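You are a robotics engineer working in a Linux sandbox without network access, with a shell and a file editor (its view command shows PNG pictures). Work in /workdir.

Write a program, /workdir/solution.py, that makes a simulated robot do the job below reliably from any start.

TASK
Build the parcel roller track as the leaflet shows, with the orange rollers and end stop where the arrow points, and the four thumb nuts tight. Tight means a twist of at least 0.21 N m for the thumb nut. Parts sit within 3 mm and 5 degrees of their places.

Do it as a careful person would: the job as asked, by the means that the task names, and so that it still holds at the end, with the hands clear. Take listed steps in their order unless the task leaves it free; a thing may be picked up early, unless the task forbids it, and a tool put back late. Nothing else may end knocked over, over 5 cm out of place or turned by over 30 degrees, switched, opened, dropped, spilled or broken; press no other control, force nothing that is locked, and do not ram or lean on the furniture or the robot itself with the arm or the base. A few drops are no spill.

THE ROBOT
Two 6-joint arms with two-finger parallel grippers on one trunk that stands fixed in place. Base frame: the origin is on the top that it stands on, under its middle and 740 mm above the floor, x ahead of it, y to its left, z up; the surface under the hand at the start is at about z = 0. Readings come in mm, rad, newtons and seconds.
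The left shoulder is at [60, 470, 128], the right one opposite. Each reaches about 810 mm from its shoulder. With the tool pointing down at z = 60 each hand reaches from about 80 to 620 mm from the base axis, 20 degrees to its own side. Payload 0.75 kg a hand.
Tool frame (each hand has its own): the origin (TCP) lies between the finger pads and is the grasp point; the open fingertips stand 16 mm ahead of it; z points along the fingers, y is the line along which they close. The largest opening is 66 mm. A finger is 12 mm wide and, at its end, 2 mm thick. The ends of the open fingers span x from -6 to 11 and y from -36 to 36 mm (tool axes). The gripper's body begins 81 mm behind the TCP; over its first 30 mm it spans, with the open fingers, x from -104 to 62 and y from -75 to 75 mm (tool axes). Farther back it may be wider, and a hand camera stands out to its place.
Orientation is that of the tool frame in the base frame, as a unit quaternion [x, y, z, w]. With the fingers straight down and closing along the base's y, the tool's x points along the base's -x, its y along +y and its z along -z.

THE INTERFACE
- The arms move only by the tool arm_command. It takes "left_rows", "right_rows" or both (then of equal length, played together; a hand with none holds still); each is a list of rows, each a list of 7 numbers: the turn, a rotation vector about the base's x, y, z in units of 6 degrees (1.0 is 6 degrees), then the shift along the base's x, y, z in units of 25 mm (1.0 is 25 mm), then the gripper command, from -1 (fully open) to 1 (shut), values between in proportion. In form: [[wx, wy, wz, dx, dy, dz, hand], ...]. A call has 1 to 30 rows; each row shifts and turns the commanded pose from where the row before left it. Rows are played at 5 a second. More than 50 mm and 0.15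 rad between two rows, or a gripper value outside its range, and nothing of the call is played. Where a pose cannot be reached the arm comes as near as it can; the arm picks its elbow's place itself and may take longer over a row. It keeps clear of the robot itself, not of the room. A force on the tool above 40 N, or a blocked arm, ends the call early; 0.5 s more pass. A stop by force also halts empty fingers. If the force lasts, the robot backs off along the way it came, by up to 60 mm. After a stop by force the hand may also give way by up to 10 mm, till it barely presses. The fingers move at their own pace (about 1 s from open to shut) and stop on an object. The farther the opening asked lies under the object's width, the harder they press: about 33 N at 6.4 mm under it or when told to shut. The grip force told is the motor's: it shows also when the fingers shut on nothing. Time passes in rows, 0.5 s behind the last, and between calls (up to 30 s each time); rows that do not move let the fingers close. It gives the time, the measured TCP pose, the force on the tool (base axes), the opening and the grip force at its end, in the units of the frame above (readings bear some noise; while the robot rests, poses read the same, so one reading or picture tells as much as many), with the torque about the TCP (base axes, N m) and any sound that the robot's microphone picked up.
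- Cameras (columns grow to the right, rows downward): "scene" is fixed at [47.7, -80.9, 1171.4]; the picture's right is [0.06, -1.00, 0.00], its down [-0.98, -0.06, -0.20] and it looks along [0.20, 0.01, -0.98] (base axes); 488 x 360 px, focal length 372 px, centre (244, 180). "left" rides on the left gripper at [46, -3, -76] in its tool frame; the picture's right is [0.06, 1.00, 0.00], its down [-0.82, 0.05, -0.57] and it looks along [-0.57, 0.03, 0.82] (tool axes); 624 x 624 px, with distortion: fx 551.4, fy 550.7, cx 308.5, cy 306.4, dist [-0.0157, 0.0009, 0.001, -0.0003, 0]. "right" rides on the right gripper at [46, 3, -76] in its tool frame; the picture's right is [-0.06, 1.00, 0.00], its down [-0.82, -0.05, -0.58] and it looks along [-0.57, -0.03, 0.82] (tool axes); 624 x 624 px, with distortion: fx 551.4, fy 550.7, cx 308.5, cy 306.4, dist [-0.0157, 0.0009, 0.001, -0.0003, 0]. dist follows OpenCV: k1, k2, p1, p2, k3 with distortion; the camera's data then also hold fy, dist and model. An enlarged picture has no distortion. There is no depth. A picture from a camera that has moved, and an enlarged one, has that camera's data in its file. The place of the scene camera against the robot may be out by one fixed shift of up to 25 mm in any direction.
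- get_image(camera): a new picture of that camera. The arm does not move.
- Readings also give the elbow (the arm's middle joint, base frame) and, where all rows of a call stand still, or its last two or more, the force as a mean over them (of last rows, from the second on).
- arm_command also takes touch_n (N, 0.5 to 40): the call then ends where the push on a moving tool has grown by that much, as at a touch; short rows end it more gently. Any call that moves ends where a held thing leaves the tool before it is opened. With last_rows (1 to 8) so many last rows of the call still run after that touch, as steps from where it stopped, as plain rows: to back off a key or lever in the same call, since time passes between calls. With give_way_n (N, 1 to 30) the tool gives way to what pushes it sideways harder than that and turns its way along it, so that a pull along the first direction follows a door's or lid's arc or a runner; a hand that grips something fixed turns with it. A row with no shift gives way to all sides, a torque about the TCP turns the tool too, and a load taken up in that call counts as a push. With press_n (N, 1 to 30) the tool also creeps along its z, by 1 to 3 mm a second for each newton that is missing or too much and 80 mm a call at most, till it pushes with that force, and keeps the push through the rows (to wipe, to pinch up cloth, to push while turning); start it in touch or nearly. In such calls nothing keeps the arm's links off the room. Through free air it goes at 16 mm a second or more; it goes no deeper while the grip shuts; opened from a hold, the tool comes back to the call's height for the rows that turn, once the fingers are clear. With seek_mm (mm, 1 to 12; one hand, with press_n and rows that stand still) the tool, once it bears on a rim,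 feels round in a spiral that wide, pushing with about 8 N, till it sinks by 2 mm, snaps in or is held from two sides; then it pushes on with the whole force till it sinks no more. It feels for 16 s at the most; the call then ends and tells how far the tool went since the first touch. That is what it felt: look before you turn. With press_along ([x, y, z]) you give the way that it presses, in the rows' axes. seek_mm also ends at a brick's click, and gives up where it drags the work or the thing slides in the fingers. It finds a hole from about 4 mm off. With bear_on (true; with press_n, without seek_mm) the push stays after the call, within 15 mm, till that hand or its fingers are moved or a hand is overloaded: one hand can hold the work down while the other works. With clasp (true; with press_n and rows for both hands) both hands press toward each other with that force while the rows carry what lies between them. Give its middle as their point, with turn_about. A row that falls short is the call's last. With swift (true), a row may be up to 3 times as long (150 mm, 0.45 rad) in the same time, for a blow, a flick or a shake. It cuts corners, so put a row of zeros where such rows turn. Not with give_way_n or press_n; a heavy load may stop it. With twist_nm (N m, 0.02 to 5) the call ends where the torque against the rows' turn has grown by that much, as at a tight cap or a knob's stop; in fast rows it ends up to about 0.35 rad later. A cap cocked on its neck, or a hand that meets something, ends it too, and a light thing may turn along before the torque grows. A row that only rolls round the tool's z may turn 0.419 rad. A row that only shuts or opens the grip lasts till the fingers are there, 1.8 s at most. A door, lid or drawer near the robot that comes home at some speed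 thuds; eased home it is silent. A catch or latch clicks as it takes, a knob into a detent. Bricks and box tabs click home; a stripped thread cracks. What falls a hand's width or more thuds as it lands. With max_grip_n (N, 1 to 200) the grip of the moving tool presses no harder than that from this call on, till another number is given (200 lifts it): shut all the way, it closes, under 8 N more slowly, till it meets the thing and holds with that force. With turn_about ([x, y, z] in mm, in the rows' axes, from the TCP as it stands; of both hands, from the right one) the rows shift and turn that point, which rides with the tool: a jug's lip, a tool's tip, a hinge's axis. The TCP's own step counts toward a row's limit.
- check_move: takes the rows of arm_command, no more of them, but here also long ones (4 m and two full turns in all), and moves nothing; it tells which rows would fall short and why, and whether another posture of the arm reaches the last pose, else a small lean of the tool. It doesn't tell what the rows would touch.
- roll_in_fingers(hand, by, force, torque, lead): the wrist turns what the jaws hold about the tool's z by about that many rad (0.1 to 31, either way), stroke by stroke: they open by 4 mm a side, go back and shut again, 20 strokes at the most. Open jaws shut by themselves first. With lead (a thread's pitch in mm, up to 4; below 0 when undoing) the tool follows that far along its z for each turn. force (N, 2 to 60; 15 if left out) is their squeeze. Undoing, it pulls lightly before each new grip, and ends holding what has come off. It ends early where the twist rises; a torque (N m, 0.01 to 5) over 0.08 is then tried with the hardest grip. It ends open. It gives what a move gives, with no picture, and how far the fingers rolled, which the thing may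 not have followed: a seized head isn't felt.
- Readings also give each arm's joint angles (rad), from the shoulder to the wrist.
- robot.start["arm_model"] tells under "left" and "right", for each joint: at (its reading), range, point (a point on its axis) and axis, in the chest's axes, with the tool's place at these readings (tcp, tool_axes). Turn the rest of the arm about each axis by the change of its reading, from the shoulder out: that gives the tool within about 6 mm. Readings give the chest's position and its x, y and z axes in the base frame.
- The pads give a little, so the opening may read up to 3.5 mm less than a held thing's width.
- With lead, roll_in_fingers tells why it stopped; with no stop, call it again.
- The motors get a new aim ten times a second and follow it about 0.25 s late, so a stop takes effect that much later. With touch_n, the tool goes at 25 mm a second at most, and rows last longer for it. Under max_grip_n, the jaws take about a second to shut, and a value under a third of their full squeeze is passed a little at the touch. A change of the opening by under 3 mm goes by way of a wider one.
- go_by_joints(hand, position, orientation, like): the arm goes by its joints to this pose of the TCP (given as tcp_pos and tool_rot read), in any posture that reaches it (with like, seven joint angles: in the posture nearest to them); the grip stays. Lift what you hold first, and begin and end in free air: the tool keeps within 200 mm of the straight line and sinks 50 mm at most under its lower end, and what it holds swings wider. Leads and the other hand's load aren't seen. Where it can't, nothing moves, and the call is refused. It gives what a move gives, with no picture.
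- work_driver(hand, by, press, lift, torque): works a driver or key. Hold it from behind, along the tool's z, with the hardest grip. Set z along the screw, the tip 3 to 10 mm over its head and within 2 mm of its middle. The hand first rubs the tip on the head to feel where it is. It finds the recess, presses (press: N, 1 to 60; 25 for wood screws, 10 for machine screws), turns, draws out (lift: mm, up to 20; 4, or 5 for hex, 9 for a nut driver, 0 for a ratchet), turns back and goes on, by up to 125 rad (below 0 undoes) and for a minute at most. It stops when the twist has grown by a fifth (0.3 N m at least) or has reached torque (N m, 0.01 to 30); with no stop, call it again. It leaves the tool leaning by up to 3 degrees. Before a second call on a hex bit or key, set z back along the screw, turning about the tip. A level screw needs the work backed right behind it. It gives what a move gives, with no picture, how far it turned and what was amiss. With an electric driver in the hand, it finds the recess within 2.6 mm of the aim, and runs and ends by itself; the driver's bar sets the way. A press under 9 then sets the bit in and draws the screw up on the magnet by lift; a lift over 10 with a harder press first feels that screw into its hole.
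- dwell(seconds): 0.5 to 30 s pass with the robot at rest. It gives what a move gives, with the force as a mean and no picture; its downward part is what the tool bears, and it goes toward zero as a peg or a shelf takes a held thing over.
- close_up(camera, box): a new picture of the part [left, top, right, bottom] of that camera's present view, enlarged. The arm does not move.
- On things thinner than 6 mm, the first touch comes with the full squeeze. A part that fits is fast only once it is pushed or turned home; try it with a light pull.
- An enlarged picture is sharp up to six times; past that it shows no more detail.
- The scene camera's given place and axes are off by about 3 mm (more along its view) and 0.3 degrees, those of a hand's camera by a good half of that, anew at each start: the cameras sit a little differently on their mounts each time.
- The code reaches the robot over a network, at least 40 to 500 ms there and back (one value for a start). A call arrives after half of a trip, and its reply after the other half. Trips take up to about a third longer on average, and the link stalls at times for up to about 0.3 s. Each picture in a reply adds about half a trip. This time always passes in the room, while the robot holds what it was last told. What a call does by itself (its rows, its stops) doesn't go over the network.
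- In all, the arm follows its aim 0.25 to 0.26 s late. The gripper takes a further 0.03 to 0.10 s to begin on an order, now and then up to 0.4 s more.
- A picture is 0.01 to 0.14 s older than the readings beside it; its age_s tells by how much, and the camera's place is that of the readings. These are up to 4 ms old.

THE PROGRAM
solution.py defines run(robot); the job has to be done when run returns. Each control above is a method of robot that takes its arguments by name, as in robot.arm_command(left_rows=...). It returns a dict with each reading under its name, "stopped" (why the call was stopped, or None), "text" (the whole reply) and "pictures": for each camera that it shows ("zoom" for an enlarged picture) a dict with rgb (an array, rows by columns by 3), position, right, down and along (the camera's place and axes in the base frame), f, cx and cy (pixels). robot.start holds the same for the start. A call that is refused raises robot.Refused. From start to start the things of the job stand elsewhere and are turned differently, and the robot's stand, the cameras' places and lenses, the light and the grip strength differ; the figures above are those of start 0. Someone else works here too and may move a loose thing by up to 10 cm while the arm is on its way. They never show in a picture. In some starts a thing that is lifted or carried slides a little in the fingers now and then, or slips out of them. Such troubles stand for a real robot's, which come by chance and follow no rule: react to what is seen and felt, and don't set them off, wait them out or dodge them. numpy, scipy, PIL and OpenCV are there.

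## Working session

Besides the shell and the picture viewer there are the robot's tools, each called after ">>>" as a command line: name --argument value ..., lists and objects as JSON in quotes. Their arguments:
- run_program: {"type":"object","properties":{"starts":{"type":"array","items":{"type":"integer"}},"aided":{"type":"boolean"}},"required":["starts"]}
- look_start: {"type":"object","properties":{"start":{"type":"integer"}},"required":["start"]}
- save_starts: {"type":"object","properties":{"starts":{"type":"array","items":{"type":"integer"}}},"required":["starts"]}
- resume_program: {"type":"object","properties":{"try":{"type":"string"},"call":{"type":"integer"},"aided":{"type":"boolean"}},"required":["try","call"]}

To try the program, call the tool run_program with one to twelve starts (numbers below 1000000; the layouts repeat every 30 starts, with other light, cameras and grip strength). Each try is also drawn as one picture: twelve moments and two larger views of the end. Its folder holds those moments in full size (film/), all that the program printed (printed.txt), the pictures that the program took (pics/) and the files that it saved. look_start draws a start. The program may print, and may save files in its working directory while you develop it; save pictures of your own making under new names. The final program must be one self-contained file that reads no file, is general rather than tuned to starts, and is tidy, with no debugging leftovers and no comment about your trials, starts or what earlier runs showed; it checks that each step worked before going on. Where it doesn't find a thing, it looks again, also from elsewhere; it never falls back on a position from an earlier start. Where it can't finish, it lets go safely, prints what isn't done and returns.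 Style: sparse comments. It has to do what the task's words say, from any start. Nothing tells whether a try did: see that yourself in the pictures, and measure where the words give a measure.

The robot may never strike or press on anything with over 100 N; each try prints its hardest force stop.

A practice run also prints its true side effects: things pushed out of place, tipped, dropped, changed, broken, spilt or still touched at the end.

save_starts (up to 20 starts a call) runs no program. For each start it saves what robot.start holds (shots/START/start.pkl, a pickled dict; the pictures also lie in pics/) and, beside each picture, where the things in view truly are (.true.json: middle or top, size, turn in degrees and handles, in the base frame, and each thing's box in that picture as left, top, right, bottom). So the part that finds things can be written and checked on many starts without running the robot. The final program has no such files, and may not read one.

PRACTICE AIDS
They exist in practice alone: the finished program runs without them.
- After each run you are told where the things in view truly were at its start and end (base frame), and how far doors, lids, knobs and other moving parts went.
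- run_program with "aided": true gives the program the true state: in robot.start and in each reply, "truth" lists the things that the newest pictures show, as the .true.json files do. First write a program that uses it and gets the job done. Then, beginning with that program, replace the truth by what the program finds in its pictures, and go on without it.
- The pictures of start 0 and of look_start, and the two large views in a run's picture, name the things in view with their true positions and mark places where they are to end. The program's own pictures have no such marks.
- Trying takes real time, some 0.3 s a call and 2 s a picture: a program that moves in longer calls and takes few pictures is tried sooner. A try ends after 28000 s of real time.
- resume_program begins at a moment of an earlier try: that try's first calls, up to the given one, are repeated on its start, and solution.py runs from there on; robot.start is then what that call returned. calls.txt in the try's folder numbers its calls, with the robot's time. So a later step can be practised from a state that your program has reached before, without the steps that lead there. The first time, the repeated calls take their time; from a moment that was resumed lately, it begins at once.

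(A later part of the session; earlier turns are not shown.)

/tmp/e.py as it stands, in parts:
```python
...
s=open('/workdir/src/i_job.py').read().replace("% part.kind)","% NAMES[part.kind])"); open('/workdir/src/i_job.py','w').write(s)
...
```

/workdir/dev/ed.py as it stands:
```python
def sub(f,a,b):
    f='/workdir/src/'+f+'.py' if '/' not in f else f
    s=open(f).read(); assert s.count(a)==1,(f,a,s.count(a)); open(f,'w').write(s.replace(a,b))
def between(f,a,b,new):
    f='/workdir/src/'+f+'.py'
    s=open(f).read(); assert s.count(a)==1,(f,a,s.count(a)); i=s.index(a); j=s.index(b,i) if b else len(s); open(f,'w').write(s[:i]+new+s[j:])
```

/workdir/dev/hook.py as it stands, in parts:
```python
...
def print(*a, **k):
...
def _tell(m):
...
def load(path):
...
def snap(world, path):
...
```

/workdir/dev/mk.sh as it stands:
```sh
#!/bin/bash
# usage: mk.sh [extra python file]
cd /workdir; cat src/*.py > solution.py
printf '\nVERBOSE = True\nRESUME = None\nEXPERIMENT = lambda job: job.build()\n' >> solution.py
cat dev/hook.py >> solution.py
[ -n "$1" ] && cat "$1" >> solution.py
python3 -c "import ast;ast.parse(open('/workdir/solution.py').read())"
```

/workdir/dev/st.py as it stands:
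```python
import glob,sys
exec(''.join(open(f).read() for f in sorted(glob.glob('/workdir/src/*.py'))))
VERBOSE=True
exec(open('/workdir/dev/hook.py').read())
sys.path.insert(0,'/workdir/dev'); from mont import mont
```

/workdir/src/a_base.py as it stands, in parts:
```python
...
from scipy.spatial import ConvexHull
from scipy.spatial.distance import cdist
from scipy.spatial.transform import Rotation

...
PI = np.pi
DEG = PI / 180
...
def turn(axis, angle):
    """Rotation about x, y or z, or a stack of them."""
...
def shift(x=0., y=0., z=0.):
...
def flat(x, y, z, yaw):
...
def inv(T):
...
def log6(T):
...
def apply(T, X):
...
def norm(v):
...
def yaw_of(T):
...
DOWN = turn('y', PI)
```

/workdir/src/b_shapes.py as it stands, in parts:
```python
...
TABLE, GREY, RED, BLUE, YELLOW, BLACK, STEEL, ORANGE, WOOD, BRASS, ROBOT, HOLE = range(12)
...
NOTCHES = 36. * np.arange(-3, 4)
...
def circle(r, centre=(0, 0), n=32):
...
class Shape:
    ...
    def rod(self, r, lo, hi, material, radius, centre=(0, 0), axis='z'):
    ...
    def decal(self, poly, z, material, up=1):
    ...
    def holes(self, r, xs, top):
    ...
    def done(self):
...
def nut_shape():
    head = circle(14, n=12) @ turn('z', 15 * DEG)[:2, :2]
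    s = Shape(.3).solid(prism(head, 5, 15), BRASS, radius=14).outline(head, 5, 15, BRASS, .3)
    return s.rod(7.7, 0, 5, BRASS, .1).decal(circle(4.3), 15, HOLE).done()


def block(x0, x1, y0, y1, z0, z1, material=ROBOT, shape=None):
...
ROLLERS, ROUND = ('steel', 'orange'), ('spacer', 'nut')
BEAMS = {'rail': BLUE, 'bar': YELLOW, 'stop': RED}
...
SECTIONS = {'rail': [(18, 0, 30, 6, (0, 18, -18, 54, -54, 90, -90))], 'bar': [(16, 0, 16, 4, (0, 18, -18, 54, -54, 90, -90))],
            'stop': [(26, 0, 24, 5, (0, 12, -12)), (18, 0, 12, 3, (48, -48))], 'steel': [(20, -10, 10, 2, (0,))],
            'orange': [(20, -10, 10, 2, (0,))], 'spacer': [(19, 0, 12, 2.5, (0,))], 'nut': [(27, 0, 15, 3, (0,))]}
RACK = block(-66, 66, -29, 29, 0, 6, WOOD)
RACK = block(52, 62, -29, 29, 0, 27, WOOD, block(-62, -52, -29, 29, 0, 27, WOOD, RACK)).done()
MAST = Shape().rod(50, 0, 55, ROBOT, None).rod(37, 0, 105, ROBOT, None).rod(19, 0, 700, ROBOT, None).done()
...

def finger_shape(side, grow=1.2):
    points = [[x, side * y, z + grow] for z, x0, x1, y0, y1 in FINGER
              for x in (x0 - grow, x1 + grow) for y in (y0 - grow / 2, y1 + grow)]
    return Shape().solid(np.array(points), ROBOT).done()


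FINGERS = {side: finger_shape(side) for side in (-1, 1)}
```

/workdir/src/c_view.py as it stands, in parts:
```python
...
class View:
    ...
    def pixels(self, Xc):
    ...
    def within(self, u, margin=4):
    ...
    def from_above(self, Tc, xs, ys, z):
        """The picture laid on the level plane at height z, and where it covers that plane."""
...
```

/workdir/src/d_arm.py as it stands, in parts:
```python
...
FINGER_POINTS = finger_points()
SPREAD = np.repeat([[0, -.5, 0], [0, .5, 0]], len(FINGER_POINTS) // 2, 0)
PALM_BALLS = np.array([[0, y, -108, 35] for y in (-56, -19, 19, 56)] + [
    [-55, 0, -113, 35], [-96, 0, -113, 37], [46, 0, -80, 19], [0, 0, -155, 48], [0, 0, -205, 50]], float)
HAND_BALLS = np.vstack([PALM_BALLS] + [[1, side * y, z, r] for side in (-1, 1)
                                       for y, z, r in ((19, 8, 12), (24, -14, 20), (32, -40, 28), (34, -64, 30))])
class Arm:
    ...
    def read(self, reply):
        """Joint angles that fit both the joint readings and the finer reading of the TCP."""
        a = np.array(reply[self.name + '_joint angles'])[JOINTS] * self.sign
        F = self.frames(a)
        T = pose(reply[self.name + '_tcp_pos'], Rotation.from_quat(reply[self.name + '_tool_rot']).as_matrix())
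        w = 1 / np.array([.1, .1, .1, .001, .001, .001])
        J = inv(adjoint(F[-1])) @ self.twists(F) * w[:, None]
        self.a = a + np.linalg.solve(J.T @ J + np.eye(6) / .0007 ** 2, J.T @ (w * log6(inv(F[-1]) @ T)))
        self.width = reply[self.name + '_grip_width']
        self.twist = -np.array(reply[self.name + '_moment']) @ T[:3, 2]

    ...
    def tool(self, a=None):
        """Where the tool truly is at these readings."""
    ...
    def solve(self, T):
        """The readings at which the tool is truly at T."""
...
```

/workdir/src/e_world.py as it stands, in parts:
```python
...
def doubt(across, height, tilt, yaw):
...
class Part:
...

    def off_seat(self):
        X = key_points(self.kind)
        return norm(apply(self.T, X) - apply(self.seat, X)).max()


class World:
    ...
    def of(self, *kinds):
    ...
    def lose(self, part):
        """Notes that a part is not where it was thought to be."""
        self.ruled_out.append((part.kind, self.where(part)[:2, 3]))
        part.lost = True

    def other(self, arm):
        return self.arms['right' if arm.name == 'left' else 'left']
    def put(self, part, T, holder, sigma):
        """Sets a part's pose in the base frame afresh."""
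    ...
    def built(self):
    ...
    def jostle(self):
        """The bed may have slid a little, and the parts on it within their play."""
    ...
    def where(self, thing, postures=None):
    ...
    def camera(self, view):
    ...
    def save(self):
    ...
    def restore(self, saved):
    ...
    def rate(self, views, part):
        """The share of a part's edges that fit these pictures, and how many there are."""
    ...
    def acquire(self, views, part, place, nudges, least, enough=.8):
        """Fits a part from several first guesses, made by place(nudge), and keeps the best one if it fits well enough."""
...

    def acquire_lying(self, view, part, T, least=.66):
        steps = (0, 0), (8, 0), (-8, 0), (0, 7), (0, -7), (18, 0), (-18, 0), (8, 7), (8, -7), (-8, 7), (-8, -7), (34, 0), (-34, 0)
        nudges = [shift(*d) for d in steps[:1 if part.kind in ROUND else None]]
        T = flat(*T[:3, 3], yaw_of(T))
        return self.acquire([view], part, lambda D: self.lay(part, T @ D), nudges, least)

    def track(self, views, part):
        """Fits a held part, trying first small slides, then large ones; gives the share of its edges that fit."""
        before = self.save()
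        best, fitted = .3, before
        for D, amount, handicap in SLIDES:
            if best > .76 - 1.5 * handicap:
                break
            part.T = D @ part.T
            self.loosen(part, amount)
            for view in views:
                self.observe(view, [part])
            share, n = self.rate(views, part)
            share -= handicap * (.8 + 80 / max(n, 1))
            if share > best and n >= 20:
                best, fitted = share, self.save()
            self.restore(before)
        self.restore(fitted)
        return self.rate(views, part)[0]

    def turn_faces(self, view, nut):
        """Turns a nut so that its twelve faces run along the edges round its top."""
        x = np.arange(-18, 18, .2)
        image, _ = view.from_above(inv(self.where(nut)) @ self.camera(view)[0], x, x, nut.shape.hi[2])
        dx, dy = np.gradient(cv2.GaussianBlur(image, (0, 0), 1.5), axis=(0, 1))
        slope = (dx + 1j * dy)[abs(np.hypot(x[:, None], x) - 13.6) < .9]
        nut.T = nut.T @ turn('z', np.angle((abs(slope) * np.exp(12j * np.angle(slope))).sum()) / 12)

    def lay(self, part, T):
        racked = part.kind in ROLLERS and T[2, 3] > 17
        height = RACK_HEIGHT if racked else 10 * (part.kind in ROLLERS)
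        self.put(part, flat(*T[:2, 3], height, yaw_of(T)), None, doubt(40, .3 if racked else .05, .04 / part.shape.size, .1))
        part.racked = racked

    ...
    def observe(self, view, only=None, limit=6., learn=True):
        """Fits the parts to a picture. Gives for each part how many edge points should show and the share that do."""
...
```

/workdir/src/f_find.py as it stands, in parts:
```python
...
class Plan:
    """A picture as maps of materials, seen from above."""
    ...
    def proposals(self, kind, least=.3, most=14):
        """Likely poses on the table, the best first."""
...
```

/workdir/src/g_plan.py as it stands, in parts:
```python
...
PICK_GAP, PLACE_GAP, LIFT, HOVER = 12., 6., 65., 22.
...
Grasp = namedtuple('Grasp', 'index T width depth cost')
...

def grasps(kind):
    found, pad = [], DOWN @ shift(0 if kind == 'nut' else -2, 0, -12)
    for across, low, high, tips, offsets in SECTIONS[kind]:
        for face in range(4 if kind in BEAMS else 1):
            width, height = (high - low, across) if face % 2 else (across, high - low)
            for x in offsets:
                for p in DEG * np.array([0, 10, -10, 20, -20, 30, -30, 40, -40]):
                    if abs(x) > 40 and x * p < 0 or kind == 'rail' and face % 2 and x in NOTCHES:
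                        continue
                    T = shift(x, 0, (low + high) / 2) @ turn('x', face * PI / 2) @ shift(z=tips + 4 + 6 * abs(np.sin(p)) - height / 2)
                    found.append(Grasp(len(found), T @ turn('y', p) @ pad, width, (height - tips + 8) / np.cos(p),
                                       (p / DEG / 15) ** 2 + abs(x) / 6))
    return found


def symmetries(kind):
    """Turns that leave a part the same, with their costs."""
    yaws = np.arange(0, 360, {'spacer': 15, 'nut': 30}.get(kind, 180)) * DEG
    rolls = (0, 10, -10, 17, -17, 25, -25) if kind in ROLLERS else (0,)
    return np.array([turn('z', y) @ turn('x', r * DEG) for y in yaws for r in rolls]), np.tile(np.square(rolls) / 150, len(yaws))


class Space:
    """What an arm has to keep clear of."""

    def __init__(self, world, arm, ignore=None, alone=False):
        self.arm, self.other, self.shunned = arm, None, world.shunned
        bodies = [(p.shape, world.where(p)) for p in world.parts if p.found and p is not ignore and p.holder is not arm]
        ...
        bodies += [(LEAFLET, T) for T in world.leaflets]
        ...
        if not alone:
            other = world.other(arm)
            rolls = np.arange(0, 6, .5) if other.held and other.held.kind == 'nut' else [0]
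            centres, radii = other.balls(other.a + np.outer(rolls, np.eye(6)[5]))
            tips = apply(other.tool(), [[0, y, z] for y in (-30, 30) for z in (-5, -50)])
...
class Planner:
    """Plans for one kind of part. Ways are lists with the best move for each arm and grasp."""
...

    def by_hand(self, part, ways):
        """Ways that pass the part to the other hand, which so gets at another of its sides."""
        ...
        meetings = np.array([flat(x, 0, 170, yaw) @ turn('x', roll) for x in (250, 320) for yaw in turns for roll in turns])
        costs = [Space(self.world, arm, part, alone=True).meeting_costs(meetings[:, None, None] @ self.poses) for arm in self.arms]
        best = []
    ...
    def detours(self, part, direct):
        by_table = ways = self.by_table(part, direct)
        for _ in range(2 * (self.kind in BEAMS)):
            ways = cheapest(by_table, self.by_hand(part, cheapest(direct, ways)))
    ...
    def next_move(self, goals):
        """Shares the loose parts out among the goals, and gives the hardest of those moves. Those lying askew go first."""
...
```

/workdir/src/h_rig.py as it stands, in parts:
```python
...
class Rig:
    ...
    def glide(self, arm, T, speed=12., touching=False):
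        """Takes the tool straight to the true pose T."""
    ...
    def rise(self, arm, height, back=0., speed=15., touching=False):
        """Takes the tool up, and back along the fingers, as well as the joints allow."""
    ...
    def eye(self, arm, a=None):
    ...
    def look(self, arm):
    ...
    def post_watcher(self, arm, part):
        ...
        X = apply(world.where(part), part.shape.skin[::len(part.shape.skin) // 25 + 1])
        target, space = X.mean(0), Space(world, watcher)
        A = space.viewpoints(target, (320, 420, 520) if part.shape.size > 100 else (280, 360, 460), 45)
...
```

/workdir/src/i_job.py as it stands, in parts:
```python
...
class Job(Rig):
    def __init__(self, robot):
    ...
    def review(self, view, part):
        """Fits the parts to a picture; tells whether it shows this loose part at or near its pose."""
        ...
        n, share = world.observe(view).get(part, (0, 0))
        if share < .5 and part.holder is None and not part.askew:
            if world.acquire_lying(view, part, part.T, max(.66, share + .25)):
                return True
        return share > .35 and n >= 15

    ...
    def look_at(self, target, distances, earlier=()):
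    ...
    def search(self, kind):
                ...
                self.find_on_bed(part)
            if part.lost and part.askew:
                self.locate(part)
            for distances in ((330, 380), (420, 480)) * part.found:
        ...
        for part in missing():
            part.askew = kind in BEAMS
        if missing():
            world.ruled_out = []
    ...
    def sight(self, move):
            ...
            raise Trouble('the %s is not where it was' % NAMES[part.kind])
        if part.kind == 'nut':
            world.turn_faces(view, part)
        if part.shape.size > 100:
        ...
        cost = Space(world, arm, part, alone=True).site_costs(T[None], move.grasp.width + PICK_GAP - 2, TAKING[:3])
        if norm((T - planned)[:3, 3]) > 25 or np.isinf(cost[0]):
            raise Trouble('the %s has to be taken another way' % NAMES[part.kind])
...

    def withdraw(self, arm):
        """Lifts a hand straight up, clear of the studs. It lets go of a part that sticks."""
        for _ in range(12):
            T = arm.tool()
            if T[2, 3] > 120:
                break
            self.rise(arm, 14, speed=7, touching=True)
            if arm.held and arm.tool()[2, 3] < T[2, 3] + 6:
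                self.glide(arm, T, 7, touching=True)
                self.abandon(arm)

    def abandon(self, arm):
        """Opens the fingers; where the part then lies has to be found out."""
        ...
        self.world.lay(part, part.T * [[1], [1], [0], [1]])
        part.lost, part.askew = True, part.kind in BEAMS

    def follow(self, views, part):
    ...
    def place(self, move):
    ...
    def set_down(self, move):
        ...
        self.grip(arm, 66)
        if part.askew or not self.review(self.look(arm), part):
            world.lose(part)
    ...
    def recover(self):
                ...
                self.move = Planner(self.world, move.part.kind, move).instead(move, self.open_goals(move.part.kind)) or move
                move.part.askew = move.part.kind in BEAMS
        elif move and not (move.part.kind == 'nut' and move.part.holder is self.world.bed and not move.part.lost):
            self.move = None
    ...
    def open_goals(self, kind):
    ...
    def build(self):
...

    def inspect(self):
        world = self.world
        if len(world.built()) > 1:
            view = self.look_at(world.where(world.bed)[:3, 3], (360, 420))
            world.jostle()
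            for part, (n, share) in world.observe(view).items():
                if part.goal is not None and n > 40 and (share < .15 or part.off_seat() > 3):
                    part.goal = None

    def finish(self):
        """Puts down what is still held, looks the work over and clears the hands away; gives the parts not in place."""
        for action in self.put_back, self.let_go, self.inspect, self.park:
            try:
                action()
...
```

View /workdir/view/a.png

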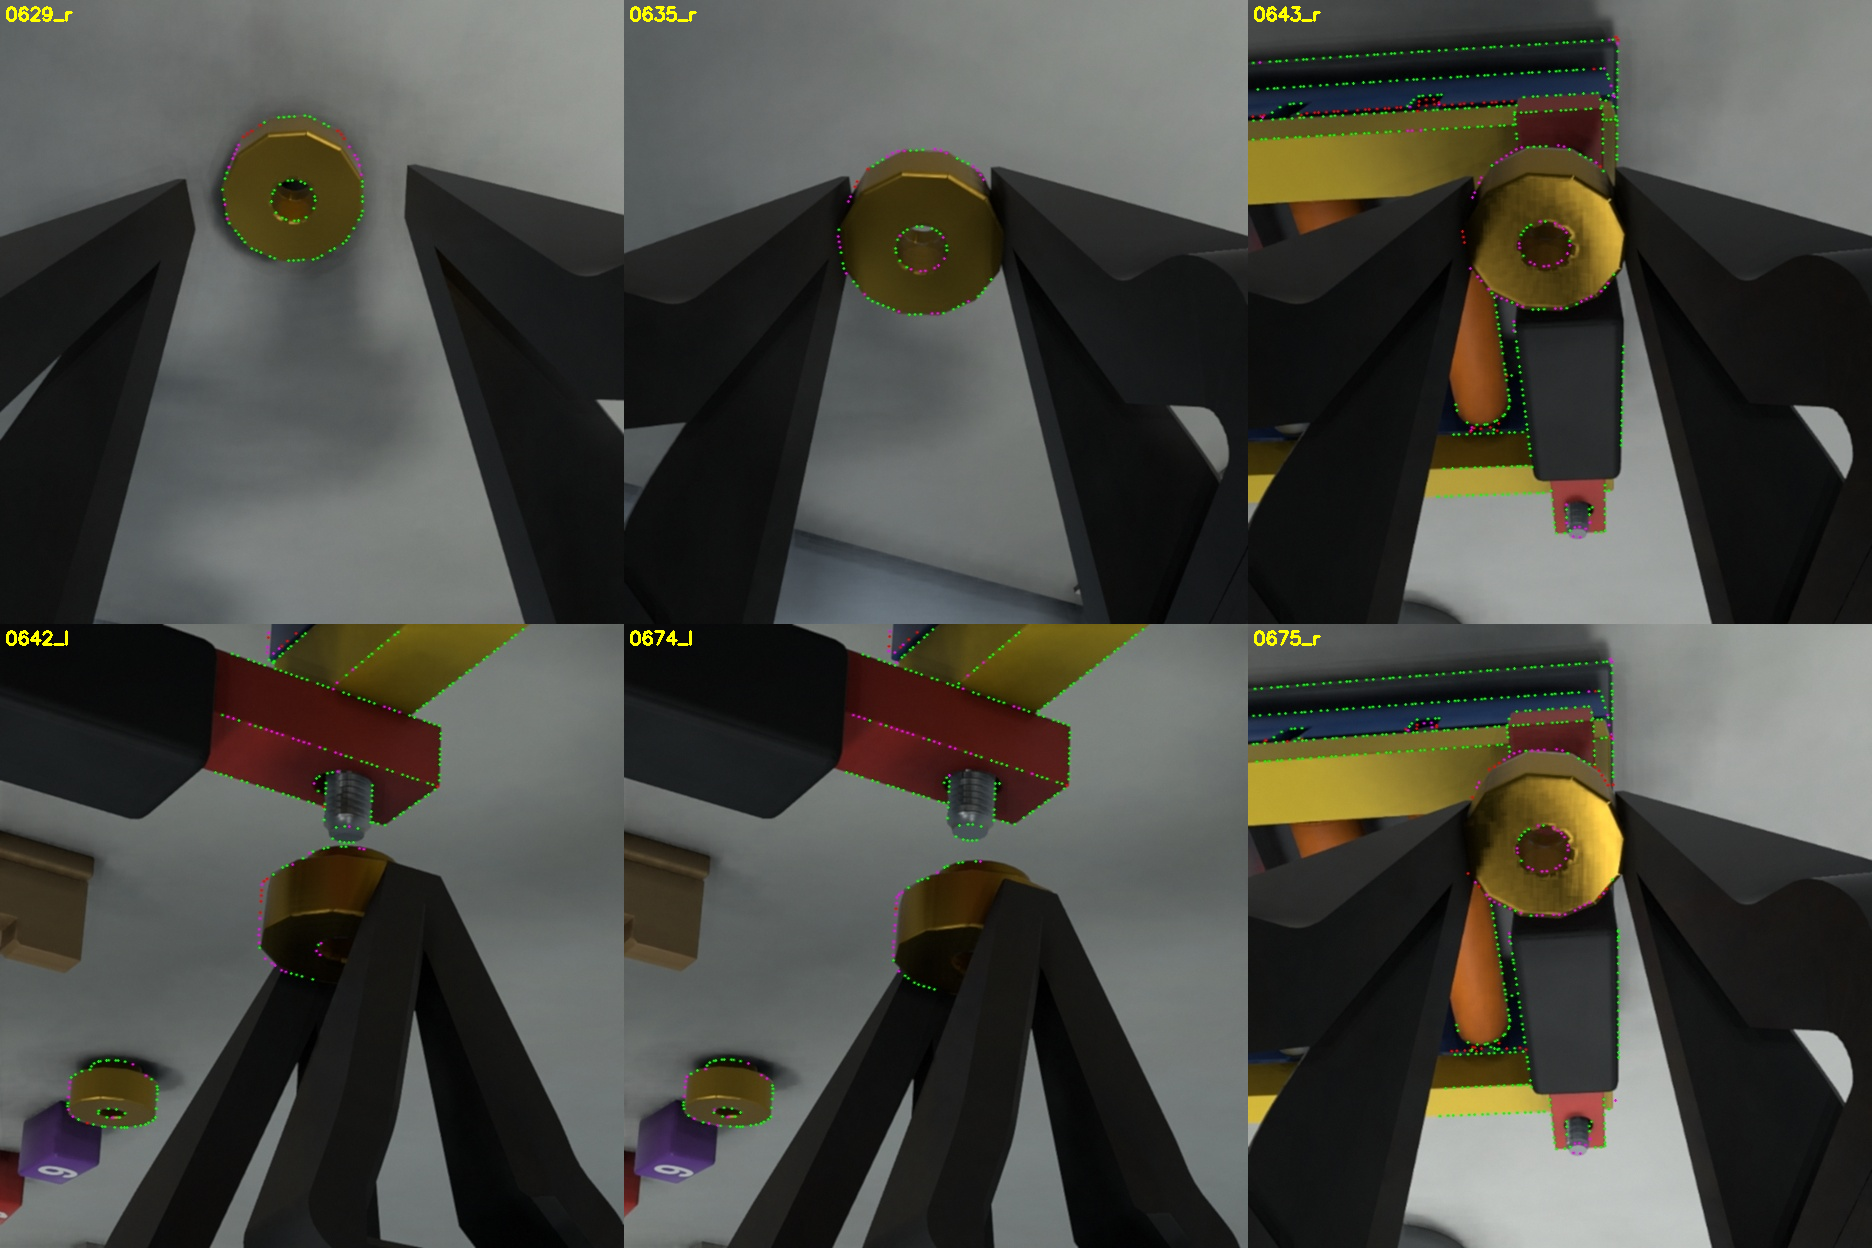

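```bash
cd /workdir; cp -r src src_035; cat > dev/e2.py <<'E'
exec(open('/workdir/dev/ed.py').read())
sub('b_shapes', "return s.rod(7.7, 0, 5, BRASS, .1).decal(circle(4.3), 15, HOLE).done()", "return s.rod(7.7, 0, 5, BRASS, .1).holes(4.3, [0], 15).done()")
sub('b_shapes', "RACK = block(-66, 66, -29, 29, 0, 6, WOOD)\n", """# How a round part may lie: upright, on its head, or on its side.
RESTS = {kind: [flat(0, 0, z, yaw) @ turn('y', tilt) @ shift(z=-half)
                for z, tilt, yaws in [(half, 0, [0])] + [(half, PI, [0])] * flips + [(radius, PI / 2, PI / 6 * np.arange(6 + 6 * flips))]
                for yaw in yaws] for kind, radius, half, flips in (('nut', 13.5, 7.5, 1), ('spacer', 9.5, 6, 0))}
RACK = block(-66, 66, -29, 29, 0, 6, WOOD)
""")
between('e_world', "    def acquire_lying(", "    def track(", '''    def acquire_lying(self, view, part, T, least=.66):
        if part.kind in ROUND:
            T = flat(*apply(T, part.shape.middle), np.arctan2(-T[0, 1], T[1, 1]))
            return self.acquire([view], part, lambda D: self.lay(part, T, D), RESTS[part.kind][:None if part.askew else 1], least, 1)
        steps = (0, 0), (8, 0), (-8, 0), (0, 7), (0, -7), (18, 0), (-18, 0), (8, 7), (8, -7), (-8, 7), (-8, -7), (34, 0), (-34, 0)
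        T = flat(*T[:3, 3], yaw_of(T))
        return self.acquire([view], part, lambda d: self.lay(part, T @ shift(*d)), steps, least)

''')
sub('e_world', '''        """Turns a nut so that its twelve faces run along the edges round its top."""
        x = np.arange(-18, 18, .2)
        image, _ = view.from_above(inv(self.where(nut)) @ self.camera(view)[0], x, x, nut.shape.hi[2])
''', '''        """Turns a nut that lies flat so that its twelve faces run along the upper edges of its head."""
        x = np.arange(-18, 18, .2)
        image, _ = view.from_above(inv(self.where(nut)) @ self.camera(view)[0], x, x, 10 + 5 * nut.T[2, 2])
''')
sub('e_world', "    def lay(self, part, T):\n", "    def lay(self, part, T, rest=np.eye(4)):\n")
sub('e_world', "self.put(part, flat(*T[:2, 3], height, yaw_of(T)), None, doubt(", "self.put(part, flat(*T[:2, 3], height, yaw_of(T)) @ rest, None, doubt(")
sub('e_world', "    def off_seat(self):", '''    def upset(self):
        """Notes that the part may lie with another side up."""
        self.askew = self.kind not in ROLLERS

    def off_seat(self):''')
between('g_plan', "def grasps(kind):", "def symmetries(", '''def grasps(kind):
    found, pad = [], DOWN @ shift(0 if kind == 'nut' else -2, 0, -12)
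    for across, low, high, tips, offsets in SECTIONS[kind]:
        for face in range(1 if kind in ROLLERS else 4):
            side = shift(z=(low + high) / 2) @ turn('y' if kind in ROUND else 'x', face * PI / 2)
            width, height = high - low if face % 2 and kind in BEAMS else across, across if face % 2 else high - low
            for x in offsets:
                for p in DEG * np.array([0, 10, -10, 20, -20, 30, -30, 40, -40]):
                    if abs(x) > 40 and x * p < 0 or kind == 'rail' and face % 2 and x in NOTCHES:
                        continue
                    z = 0 if face % 2 and kind in ROUND else tips + 4 + 6 * abs(np.sin(p)) - height / 2
                    found.append(Grasp(len(found), side @ shift(x, 0, z) @ turn('y', p) @ pad, width, (height - tips + 8) / np.cos(p),
                                       (p / DEG / 15) ** 2 + abs(x) / 6))
    return found


''')
sub('g_plan', "def __init__(self, world, arm, ignore=None, alone=False):", "def __init__(self, world, arm, ignore=None, alone=False, rolls=(0,)):")
sub('g_plan', "            rolls = np.arange(0, 6, .5) if other.held and other.held.kind == 'nut' else [0]\n", "")
sub('h_rig', "target, space = X.mean(0), Space(world, watcher)", "target, space = X.mean(0), Space(world, watcher, rolls=np.arange(12 if part.kind == 'nut' else 1) / 2)")
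between('g_plan', "    def by_hand(", "        costs = [Space(self.world, arm, part, alone=True).meeting_costs", '''    def crowding(self, grasp):
        """What each grasp and spin costs by coming near a hand with this grasp. On a round part, the fingers interlock."""
        balls, radii = HAND_BALLS[:, :3], HAND_BALLS[:, 3]
        gaps = norm(apply(self.poses, balls)[..., None, :] - apply(grasp.T, balls)) - radii - radii[:, None]
        if self.kind in ROUND:
            X = apply(inv(grasp.T) @ self.poses, np.vstack([FINGER_POINTS + (grasp.width + gap) * SPREAD for gap in (0, PICK_GAP)]))
            X[..., 1] = abs(X[..., 1]) - grasp.width / 2
            normals, offsets, _ = FINGERS[1].solids[0]
            gaps[..., len(PALM_BALLS):, len(PALM_BALLS):] = 5 * (X @ normals.T - offsets).max(-1).min(-1)[..., None, None]
        gaps = gaps.min((-2, -1)).ravel()
        return np.where(gaps > 10, 80 / np.maximum(gaps, 1), np.inf)

    def by_hand(self, part, ways):
        """Ways that pass the part to the other hand, which so gets at another of its sides."""
        n, m = self.poses.shape[:2]
        crowding = [self.crowding(g) for g in self.grasps]
        turns, level = PI / 4 * np.arange(8), turn('y', PI / 2 * (self.kind in ROUND))
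        meetings = np.array([flat(x, 0, 170, yaw) @ turn('x', roll) @ level for x in (250, 320) for yaw in turns for roll in turns])
''')
sub('g_plan', "range(2 * (self.kind in BEAMS))", "range(2 * (self.kind in BEAMS or part.askew))")
sub('a_base', "from scipy.spatial.distance import cdist\n", "")
sub('i_job', '''        if share < .5 and part.holder is None and not part.askew:
            if world.acquire_lying(view, part, part.T, max(.66, share + .25)):
                return True
''', '''        if part.holder is None and (part.kind in ROUND if part.askew else share < .5):
            if world.acquire_lying(view, part, part.T, max(.55, share + .05) if part.askew else max(.66, share + .25)):
                return True
''')
sub('i_job', "            if part.lost and part.askew:\n", "            if part.lost and part.askew and kind in BEAMS:\n")
sub('i_job', "            part.askew = kind in BEAMS\n", "            part.upset()\n")
sub('i_job', "        if part.kind == 'nut':\n            world.turn_faces(view, part)", "        if part.kind == 'nut' and abs(part.T[2, 2]) > .9:\n            world.turn_faces(view, part)")
sub('i_job', "        if norm((T - planned)[:3, 3]) > 25 or np.isinf(cost[0]):", "        if norm((T - planned)[:3, 3]) > 25 or norm(log6(inv(planned) @ T)[3:]) > .6 or np.isinf(cost[0]):")
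sub('i_job', "        part.lost, part.askew = True, part.kind in BEAMS\n", "        part.lost = True\n        part.upset()\n")
sub('i_job', "        if part.askew or not self.review(self.look(arm), part):", "        if part.askew and part.kind in BEAMS or not self.review(self.look(arm), part):")
sub('i_job', "                move.part.askew = move.part.kind in BEAMS\n", "                move.part.upset()\n")
between('i_job', "    def withdraw(self, arm):", "    def abandon(", '''    def withdraw(self, arm):
        """Lifts a hand straight up, clear of the studs. It lets go of a part that sticks."""
        start, step = arm.tool(), 7 if arm.held else 14
        for z in np.arange(start[2, 3], 124, step) + step:
            T = arm.tool()
            self.rise(arm, np.clip(z - T[2, 3], 0, 25), speed=7, touching=True)
            if arm.held and arm.pull > 16:
                self.glide(arm, T, 7, touching=True)
                self.abandon(arm)

''')
sub('d_arm', "        self.width = reply[self.name + '_grip_width']\n", "        self.width, self.pull = reply[self.name + '_grip_width'], -reply[self.name + '_force'][2]\n")
between('i_job', "    def inspect(self):", "    def finish(", '''    def inspect(self):
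        """Looks at the track from one side after another, until each of its parts has been seen in its place."""
        world, views = self.world, []
        unseen = world.built()[1:]
        while unseen and len(views) < 5:
            views.append(self.look_at(world.where(world.bed)[:3, 3], (300, 360, 420), views))
            world.jostle()
            result = world.observe(views[-1])
            unseen = [p for p in unseen if result.get(p, (0, 0))[1] < .2 or p.off_seat() > 3]
        for part in unseen:
            part.goal = None

''')
E
python3 dev/e2.py; cat > dev/w2.py <<'E'
exec(open('/workdir/dev/st.py').read())
import time
for run,state,snaps in (('035_start28','0813',(819,822,825,1116,1119,1123,1126,1250,1253,1256)),('035_start26','0865',None)):
    J,n=load('/workdir/runs/%s/state_%s_nut.pkl'%(run,state)); W=J.world
    snaps=snaps or [int(f[:4]) for f in sorted(os.listdir('/workdir/runs/%s/snap'%run)) if 865<int(f[:4])<900]
    for k in snaps:
        v,part,g=snap(W,'/workdir/runs/%s/snap/%04d.pkl'%(run,k))
        spot={'035_start28':(526,261) if k<1200 else (144,237),'035_start26':(177,-247)}[run]
        Tc=W.camera(v)[0]
        if not v.within(v.pixels(apply(inv(Tc),[*spot,0]))): continue
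        plan=Plan(v,Tc,np.array([[spot[0]-60,spot[0]+60],[spot[1]-60,spot[1]+60]]))
        pr=[(T[:2,3].round(),round(float(s),2)) for T,s in plan.proposals('nut',.1,1)]
        out=[]
        for D in RESTS['nut']:
            sv=W.save(); W.lay(part,shift(*(pr[0][0] if pr else spot)),D); W.observe(v,[part]); out.append(W.rate([v],part)[0]); W.restore(sv)
        print(run,k,v.camera,'dist %.0f'%norm(Tc[:3,3]-[*spot,0]),pr,np.round(out,2))
E
python3 dev/w2.py
```

```text
035_start28 819 left dist 401 [(array([524., 262.]), 0.81)] [0.83 1.   0.66 0.28 0.05 0.   0.44 0.37 0.15 0.57 0.4  0.   0.5  0.03]
035_start28 822 left dist 281 [(array([526., 261.]), 0.76)] [0.73 0.96 0.02 0.18 0.26 0.12 0.   0.   0.05 0.03 0.05 0.02 0.   0.  ]
035_start28 825 left dist 160 [(array([528., 261.]), 0.74)] [0.16 0.79 0.09 0.04 0.16 0.09 0.07 0.   0.13 0.44 0.12 0.   0.07 0.11]
035_start28 1116 left dist 480 [(array([526., 262.]), 0.8)] [0.81 0.91 0.44 0.44 0.41 0.45 0.55 0.4  0.41 0.   0.05 0.01 0.03 0.02]
035_start28 1119 left dist 281 [(array([528., 261.]), 0.76)] [0.54 0.65 0.   0.35 0.06 0.41 0.05 0.3  0.01 0.14 0.29 0.12 0.06 0.02]
035_start28 1123 left dist 160 [(array([528., 261.]), 0.71)] [0.47 0.56 0.04 0.   0.03 0.2  0.07 0.25 0.07 0.   0.02 0.43 0.07 0.08]
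035_start28 1126 left dist 126 [(array([528., 261.]), 0.72)] [0.12 0.65 0.   0.05 0.06 0.   0.03 0.04 0.13 0.   0.02 0.44 0.27 0.38]
035_start28 1250 left dist 339 [(array([146., 237.]), 0.81)] [0.73 0.67 0.14 0.14 0.   0.08 0.03 0.03 0.12 0.06 0.   0.07 0.13 0.12]
035_start28 1253 left dist 159 [(array([146., 237.]), 0.78)] [0.66 0.47 0.11 0.18 0.05 0.04 0.04 0.46 0.38 0.02 0.   0.04 0.03 0.03]
035_start28 1256 left dist 125 [(array([146., 237.]), 0.83)] [0.81 0.46 0.03 0.17 0.   0.   0.04 0.34 0.28 0.02 0.   0.08 0.08 0.01]
035_start26 868 right dist 322 [(array([ 176., -244.]), 0.77)] [0.29 0.66 0.29 0.22 0.19 0.03 0.03 0.03 0.09 0.06 0.05 0.   0.   0.04]
035_start26 871 right dist 404 [(array([ 178., -246.]), 0.44)] [0.5  0.59 0.11 0.03 0.04 0.15 0.03 0.   0.07 0.1  0.06 0.24 0.11 0.03]
035_start26 884 scene dist 1177 [(array([ 177., -242.]), 0.88)] [0.69 0.8  0.17 0.03 0.06 0.41 0.25 0.46 0.17 0.01 0.11 0.47 0.25 0.28]
035_start26 890 right dist 455 [(array([ 176., -248.]), 0.72)] [0.81 0.9  0.   0.   0.38 0.71 0.36 0.03 0.03 0.42 0.52 0.45 0.39 0.14]
035_start26 896 right dist 436 [] [0. 0. 0. 0. 0. 0. 0. 0. 0. 0. 0. 0. 0. 0.]
035_start26 899 right dist 362 [(array([ 177., -246.]), 0.84)] [0.68 0.86 0.03 0.11 0.02 0.4  0.09 0.03 0.03 0.05 0.48 0.5  0.45 0.42]
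```

```bash
cd /workdir; cat > dev/e2.py <<'E'
exec(open('/workdir/dev/ed.py').read())
between('b_shapes', "# How a round part may lie", "RACK = block(-66", "")
sub('b_shapes', "def finger_shape(", '''def rests(kind):
    """How a round part may lie: upright, on its head, or on its side."""
    across, _, height = SECTIONS[kind][0][:3]
    ways = [(height / 2, tilt, yaw) for tilt in (0, 180) for yaw in (0, 10, -10)][:6 if kind == 'nut' else 1]
    ways += [(across / 2, 90, yaw) for yaw in range(0, 360, 20)]
    return [flat(0, 0, z, yaw * DEG) @ turn('y', tilt * DEG) @ shift(z=-height / 2) for z, tilt, yaw in ways]


def finger_shape(''')
sub('e_world', "RESTS[part.kind][:None", "rests(part.kind)[:None")
E
python3 dev/e2.py; sed -i "s/RESTS\['nut'\]/rests('nut')[:9]/" dev/w2.py; python3 dev/w2.py; cat > dev/w3.py <<'E'
exec(open('/workdir/dev/st.py').read())
import time
J,n=load('/workdir/runs/035_start28/state_0813_nut.pkl'); W=J.world
part=[p for p in W.of('nut') if p.lost][0]; part.askew=True
for xy in (526,260),(400,-100),(150,-300),(380,60):
  for k in 3,6,10,15,19:
    W.lay(part,shift(*xy),rests('nut')[k]); t=time.time()
    try:
        m=Planner(W,'nut').next_move(J.open_goals('nut'))
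        txt=''
        if m.after:
            A=m.end@m.grasp.T; B=m.end@m.after.spin@m.after.grasp.T
            txt='giver z%s y%s taker z%s y%s a %s %s'%(A[:3,2],A[:3,1],B[:3,2],B[:3,1],m.arm.solve(A),m.after.arm.solve(B))
        print(xy,k,'%.1f'%m.cost,_tell(m),'%.1fs'%(time.time()-t),m.grasp.index,m.after and m.after.grasp.index,txt)
    except Trouble as e: print(xy,k,e)
E
python3 dev/w3.py
```

```text
035_start28 819 left dist 401 [(array([524., 262.]), 0.81)] [0.83 0.6  0.72 1.   0.92 1.   0.66 0.12 0.2 ]
035_start28 822 left dist 281 [(array([526., 261.]), 0.76)] [0.73 0.6  0.77 0.96 0.89 0.97 0.02 0.13 0.14]
035_start28 825 left dist 160 [(array([528., 261.]), 0.74)] [0.16 0.47 0.45 0.79 0.69 0.77 0.09 0.07 0.08]
035_start28 1116 left dist 480 [(array([526., 262.]), 0.8)] [0.81 0.88 0.85 0.91 0.93 0.93 0.44 0.   0.54]
035_start28 1119 left dist 281 [(array([528., 261.]), 0.76)] [0.54 0.51 0.51 0.65 0.6  0.81 0.   0.   0.03]
035_start28 1123 left dist 160 [(array([528., 261.]), 0.71)] [0.47 0.4  0.41 0.56 0.53 0.67 0.04 0.05 0.05]
035_start28 1126 left dist 126 [(array([528., 261.]), 0.72)] [0.12 0.07 0.14 0.65 0.67 0.69 0.   0.   0.06]
035_start28 1250 left dist 339 [(array([146., 237.]), 0.81)] [0.73 0.76 0.77 0.67 0.59 0.48 0.14 0.09 0.05]
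035_start28 1253 left dist 159 [(array([146., 237.]), 0.78)] [0.66 0.7  0.64 0.47 0.53 0.38 0.11 0.16 0.11]
035_start28 1256 left dist 125 [(array([146., 237.]), 0.83)] [0.81 0.72 0.77 0.46 0.45 0.42 0.03 0.02 0.12]
035_start26 868 right dist 322 [(array([ 176., -244.]), 0.77)] [0.29 0.64 0.58 0.66 0.68 0.78 0.29 0.12 0.15]
035_start26 871 right dist 404 [(array([ 178., -246.]), 0.44)] [0.5  0.51 0.55 0.59 0.5  0.56 0.11 0.14 0.04]
035_start26 884 scene dist 1177 [(array([ 177., -242.]), 0.88)] [0.69 0.64 0.73 0.8  0.8  0.94 0.17 0.03 0.03]
035_start26 890 right dist 455 [(array([ 176., -248.]), 0.72)] [0.81 0.78 0.82 0.9  0.87 0.89 0.   0.03 0.01]
035_start26 896 right dist 436 [] [0. 0. 0. 0. 0. 0. 0. 0. 0.]
035_start26 899 right dist 362 [(array([ 177., -246.]), 0.84)] [0.68 0.64 0.66 0.86 0.79 0.96 0.03 0.   0.11]
(526, 260) 3 51.7 left x6 face180 tilt60 handover(250) > right x2 face0 tilt10 relay(320,0) 13.7s 24 1 giver z[ 0.61 -0.61 -0.5 ] y[-0.71 -0.71  0.  ] taker z[-0.82  0.57  0.  ] y[0. 0. 1.] a [-1.37  0.09  1.98  1.35  0.51  1.37] [ 0.75  0.72  1.36  1.46  1.74 -0.58]
(526, 260) 6 47.1 left x-11 face180 tilt48 handover(320) > right x4 face0 tilt20 relay(320,60) 12.0s 31 3 giver z[-0.23 -0.71 -0.66] y[ 0.5   0.5  -0.71] taker z[-0.49  0.84 -0.24] y[-0.5  -0.5  -0.71] a [-0.79  0.36  1.47 -0.91  1.02  0.12] [ 0.66  0.53  1.52  1.4   1.34 -2.89]
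(526, 260) 10 75.5 left x10 face0 tilt52 handover(250) > right x-7 face180 tilt50 handover(320) > left x0 face0 tilt0 goal [142.  60.  69.] 12.0s 15 25 giver z[ 0.61 -0.5  -0.61] y[ 0.71 -0.    0.71] taker z[-0.45  0.77 -0.45] y[-0.71  0.    0.71] a [-1.39  0.09  1.89  0.99  0.64 -0.38] [ 0.83  0.32  1.68  1.23  1.12 -1.01]
(526, 260) 15 50.6 left x-11 face180 tilt46 handover(320) > right x2 face0 tilt10 relay(320,0) 12.3s 29 1 giver z[-0.37 -0.62 -0.7 ] y[ 0.5   0.5  -0.71] taker z[-0.61  0.78 -0.12] y[-0.5  -0.5  -0.71] a [-0.78  0.48  1.26 -0.85  1.27  0.04] [ 0.65  0.65  1.4   1.45  1.51 -2.9 ]
(526, 260) 19 47.0 left x-11 face180 tilt48 handover(320) > right x4 face0 tilt20 relay(320,60) 10.7s 31 3 giver z[-0.23 -0.71 -0.66] y[ 0.5   0.5  -0.71] taker z[-0.49  0.84 -0.24] y[-0.5  -0.5  -0.71] a [-0.79  0.36  1.47 -0.91  1.02  0.12] [ 0.66  0.53  1.52  1.4   1.34 -2.89]
(400, -100) 3 46.9 right x6 face180 tilt60 handover(250) > left x0 face0 tilt0 goal [142.  60.  69.] 11.1s 24 0 giver z[ 0.61  0.61 -0.5 ] y[ 0.71 -0.71  0.  ] taker z[-0.71 -0.71  0.  ] y[-0.  0.  1.] a [ 1.39  0.09  1.98 -1.39  0.51 -1.51] [-0.73  0.61  1.56 -1.58  1.6  -2.62]
(400, -100) 6 42.6 right x-11 face180 tilt48 handover(320) > left x0 face0 tilt0 goal [142.  60.  69.] 12.1s 31 0 giver z[-0.23  0.71 -0.66] y[-0.5   0.5   0.71] taker z[-0.71 -0.71 -0.  ] y[-0.5   0.5  -0.71] a [ 0.8   0.36  1.47  0.87  1.02 -0.26] [-0.64  0.77  1.25 -1.55  1.68 -0.41]
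(400, -100) 10 42.7 right x-11 face180 tilt48 handover(320) > left x0 face0 tilt0 goal [142.  60.  69.] 12.9s 31 0 giver z[-0.23  0.71 -0.66] y[-0.5   0.5   0.71] taker z[-0.71 -0.71 -0.  ] y[-0.5   0.5  -0.71] a [ 0.8   0.36  1.47  0.87  1.02 -0.26] [-0.64  0.77  1.25 -1.55  1.68 -0.41]
(400, -100) 15 44.5 right x-11 face180 tilt46 handover(320) > left x0 face0 tilt0 goal [142.  60.  69.] 13.0s 29 0 giver z[-0.37  0.62 -0.7 ] y[-0.5   0.5   0.71] taker z[-0.71 -0.71 -0.  ] y[-0.5   0.5  -0.71] a [ 0.79  0.48  1.26  0.81  1.26 -0.18] [-0.64  0.77  1.25 -1.55  1.68 -0.41]
(400, -100) 19 44.8 right x-11 face180 tilt46 handover(320) > left x0 face0 tilt0 goal [142.  60.  69.] 12.8s 29 0 giver z[-0.37  0.62 -0.7 ] y[-0.5   0.5   0.71] taker z[-0.71 -0.71 -0.  ] y[-0.5   0.5  -0.71] a [ 0.79  0.48  1.26  0.81  1.26 -0.18] [-0.64  0.77  1.25 -1.55  1.68 -0.41]
(150, -300) 3 47.2 right x6 face180 tilt60 handover(250) > left x0 face0 tilt0 goal [142.  60.  69.] 13.0s 24 0 giver z[ 0.61  0.61 -0.5 ] y[ 0.71 -0.71  0.  ] taker z[-0.71 -0.71  0.  ] y[-0.  0.  1.] a [ 1.39  0.09  1.98 -1.39  0.51 -1.51] [-0.73  0.61  1.56 -1.58  1.6  -2.62]
(150, -300) 6 43.4 right x-11 face180 tilt48 handover(320) > left x0 face0 tilt0 goal [142.  60.  69.] 12.8s 31 0 giver z[-0.23  0.71 -0.66] y[-0.5   0.5   0.71] taker z[-0.71 -0.71 -0.  ] y[-0.5   0.5  -0.71] a [ 0.8   0.36  1.47  0.87  1.02 -0.26] [-0.64  0.77  1.25 -1.55  1.68 -0.41]
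(150, -300) 10 43.8 right x-11 face180 tilt46 handover(320) > left x0 face0 tilt0 goal [142.  60.  69.] 12.9s 29 0 giver z[-0.37  0.62 -0.7 ] y[-0.5   0.5   0.71] taker z[-0.71 -0.71 -0.  ] y[-0.5   0.5  -0.71] a [ 0.79  0.48  1.26  0.81  1.26 -0.18] [-0.64  0.77  1.25 -1.55  1.68 -0.41]
(150, -300) 15 43.4 right x-11 face180 tilt48 handover(320) > left x0 face0 tilt0 goal [142.  60.  69.] 12.3s 31 0 giver z[-0.23  0.71 -0.66] y[-0.5   0.5   0.71] taker z[-0.71 -0.71 -0.  ] y[-0.5   0.5  -0.71] a [ 0.8   0.36  1.47  0.87  1.02 -0.26] [-0.64  0.77  1.25 -1.55  1.68 -0.41]
(150, -300) 19 45.8 right x-11 face180 tilt48 handover(320) > left x0 face0 tilt0 goal [142.  60.  69.] 11.6s 31 0 giver z[-0.23  0.71 -0.66] y[-0.5   0.5   0.71] taker z[-0.71 -0.71 -0.  ] y[-0.5   0.5  -0.71] a [ 0.8   0.36  1.47  0.87  1.02 -0.26] [-0.64  0.77  1.25 -1.55  1.68 -0.41]
(380, 60) 3 46.9 right x6 face180 tilt60 handover(250) > left x0 face0 tilt0 goal [142.  60.  69.] 12.0s 24 0 giver z[ 0.61  0.61 -0.5 ] y[ 0.71 -0.71  0.  ] taker z[-0.71 -0.71  0.  ] y[-0.  0.  1.] a [ 1.39  0.09  1.98 -1.39  0.51 -1.51] [-0.73  0.61  1.56 -1.58  1.6  -2.62]
(380, 60) 6 45.2 right x-10 face180 tilt52 handover(320) > left x0 face0 tilt0 goal [142.  60.  69.] 12.7s 33 0 giver z[-0.08  0.79 -0.61] y[-0.5   0.5   0.71] taker z[-0.71 -0.71 -0.  ] y[-0.5   0.5  -0.71] a [ 0.83  0.27  1.65  0.98  0.78 -0.37] [-0.64  0.77  1.25 -1.55  1.68 -0.41]
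(380, 60) 10 42.9 right x-10 face180 tilt52 handover(320) > left x0 face0 tilt0 goal [142.  60.  69.] 13.1s 33 0 giver z[-0.08  0.79 -0.61] y[-0.5   0.5   0.71] taker z[-0.71 -0.71 -0.  ] y[-0.5   0.5  -0.71] a [ 0.83  0.27  1.65  0.98  0.78 -0.37] [-0.64  0.77  1.25 -1.55  1.68 -0.41]
(380, 60) 15 49.2 left x-11 face180 tilt46 handover(320) > right x2 face0 tilt10 relay(320,0) 11.1s 29 1 giver z[-0.37 -0.62 -0.7 ] y[ 0.5   0.5  -0.71] taker z[-0.61  0.78 -0.12] y[-0.5  -0.5  -0.71] a [-0.78  0.48  1.26 -0.85  1.27  0.04] [ 0.65  0.65  1.4   1.45  1.51 -2.9 ]
(380, 60) 19 46.7 left x-11 face180 tilt48 handover(320) > right x4 face0 tilt20 relay(320,60) 11.1s 31 3 giver z[-0.23 -0.71 -0.66] y[ 0.5   0.5  -0.71] taker z[-0.49  0.84 -0.24] y[-0.5  -0.5  -0.71] a [-0.79  0.36  1.47 -0.91  1.02  0.12] [ 0.66  0.53  1.52  1.4   1.34 -2.89]
```

```bash
cd /workdir; cat dev/x3.py; cat > dev/x8.py <<'E'

RESUME = '/workdir/runs/035_start28/state_0813_nut.pkl'
def EXPERIMENT(job):
    for p in job.world.of('nut'):
        if p.lost: p.upset()
    job.build(); print('Left', job.finish())
E
bash dev/mk.sh dev/x8.py; sed -n 808,816p runs/035_start28/calls.txt | cut -c1-150
```

```text
_p = Job.pick
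DROPS = {'rail': [50], 'bar': [52], 'stop': [60]}
def _drop(s, move):
    _p(s, move)
    part, arm = move.part, move.arm
    if not part.askew and DROPS.get(part.kind):
        ang = DROPS[part.kind].pop(0) * DEG; P = s.world.where(part)
        T = max((P @ turn('x', k * ang) @ inv(part.T) for k in (1, -1)), key=lambda T: arm.room(arm.solve(T)))
        if arm.room(arm.solve(T)) < 0: return
        s.glide(arm, T)
        s.grip(arm, 60); s.rise(arm, 40); s.grip(arm, 0)
        raise Trouble('dropped for practice')
Job.pick = _drop
808 1269.1 s arm_command
809 1270.6 s arm_command
810 1271.7 s arm_command
811 1273.8 s arm_command
812 1275.0 s arm_command
813 1275.9 s arm_command
814 1276.8 s arm_command
815 1278.5 s arm_command
816 1278.7 s get_image
```

>>> resume_program --try "035_start28" --call 813 --aided true

```text
start 28: the program ran to its end; ended at 1781 s after 273 calls; force stops 0; side effects: none; picture: runs/036_start28/film.png
truly, at the start (base frame, mm): track bed middle [186.0, -28.0, 39.0], turned 88.0 degrees; notched rail middle [346.0, 242.0, 15.0], turned -8.0 degrees; guide bar middle [312.0, 175.0, 8.0], turned -5.0 degrees; spacer middle [309.0, 8.0, 6.0], turned 8.0 degrees; notched rail middle [354.0, -220.0, 15.0], turned -2.0 degrees; guide bar middle [453.0, -284.0, 8.0], turned -2.0 degrees; spacer middle [341.0, -114.0, 6.0], turned -11.0 degrees; end stop middle [490.0, -6.0, 12.0], turned 10.0 degrees; steel roller middle [257.0, 400.0, 24.0], turned 0.0 degrees; steel roller middle [257.0, -380.0, 24.0], turned 0.0 degrees; steel roller middle [369.0, 400.0, 24.0], turned 0.0 degrees; steel roller middle [371.0, -380.0, 24.0], turned 0.0 degrees; steel roller middle [425.0, 400.0, 24.0], turned 0.0 degrees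; brake roller middle [315.0, 400.0, 24.0], turned 0.0 degrees; brake roller middle [313.0, -380.0, 24.0], turned 0.0 degrees; thumb nut middle [556.0, 314.0, 8.0], turned 92.0 degrees
truly, at the end (base frame, mm): track bed middle [185.0, -28.0, 39.0], turned 88.0 degrees; notched rail middle [125.0, -26.0, 26.0], turned -92.0 degrees; guide bar middle [126.0, -27.0, 49.0], turned -92.0 degrees; notched rail middle [245.0, -30.0, 26.0], turned 88.0 degrees; guide bar middle [245.0, -30.0, 49.0], turned 88.0 degrees; end stop middle [190.0, 114.0, 69.0], turned 88.0 degrees; steel roller middle [186.0, -28.0, 33.0], turned 88.0 degrees; steel roller middle [183.0, -100.0, 33.0], turned -92.0 degrees; steel roller middle [184.0, -65.0, 33.0], turned 88.0 degrees; steel roller middle [181.0, -136.0, 33.0], turned -92.0 degrees; steel roller middle [187.0, 8.0, 33.0], turned 88.0 degrees; brake roller middle [190.0, 80.0, 33.0], turned 88.0 degrees; brake roller middle [188.0, 44.0, 33.0], turned -92.0 degrees; thumb nut middle [250.0, 112.0, 76.0], turned 152.0 degrees; thumb nut middle [120.0, -168.0, 76.0], turned 77.0 degrees; thumb nut middle [240.0, -172.0, 76.0], turned 79.0 degrees
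END call 1085 t 1780.8 cpu 52 MB 181
```

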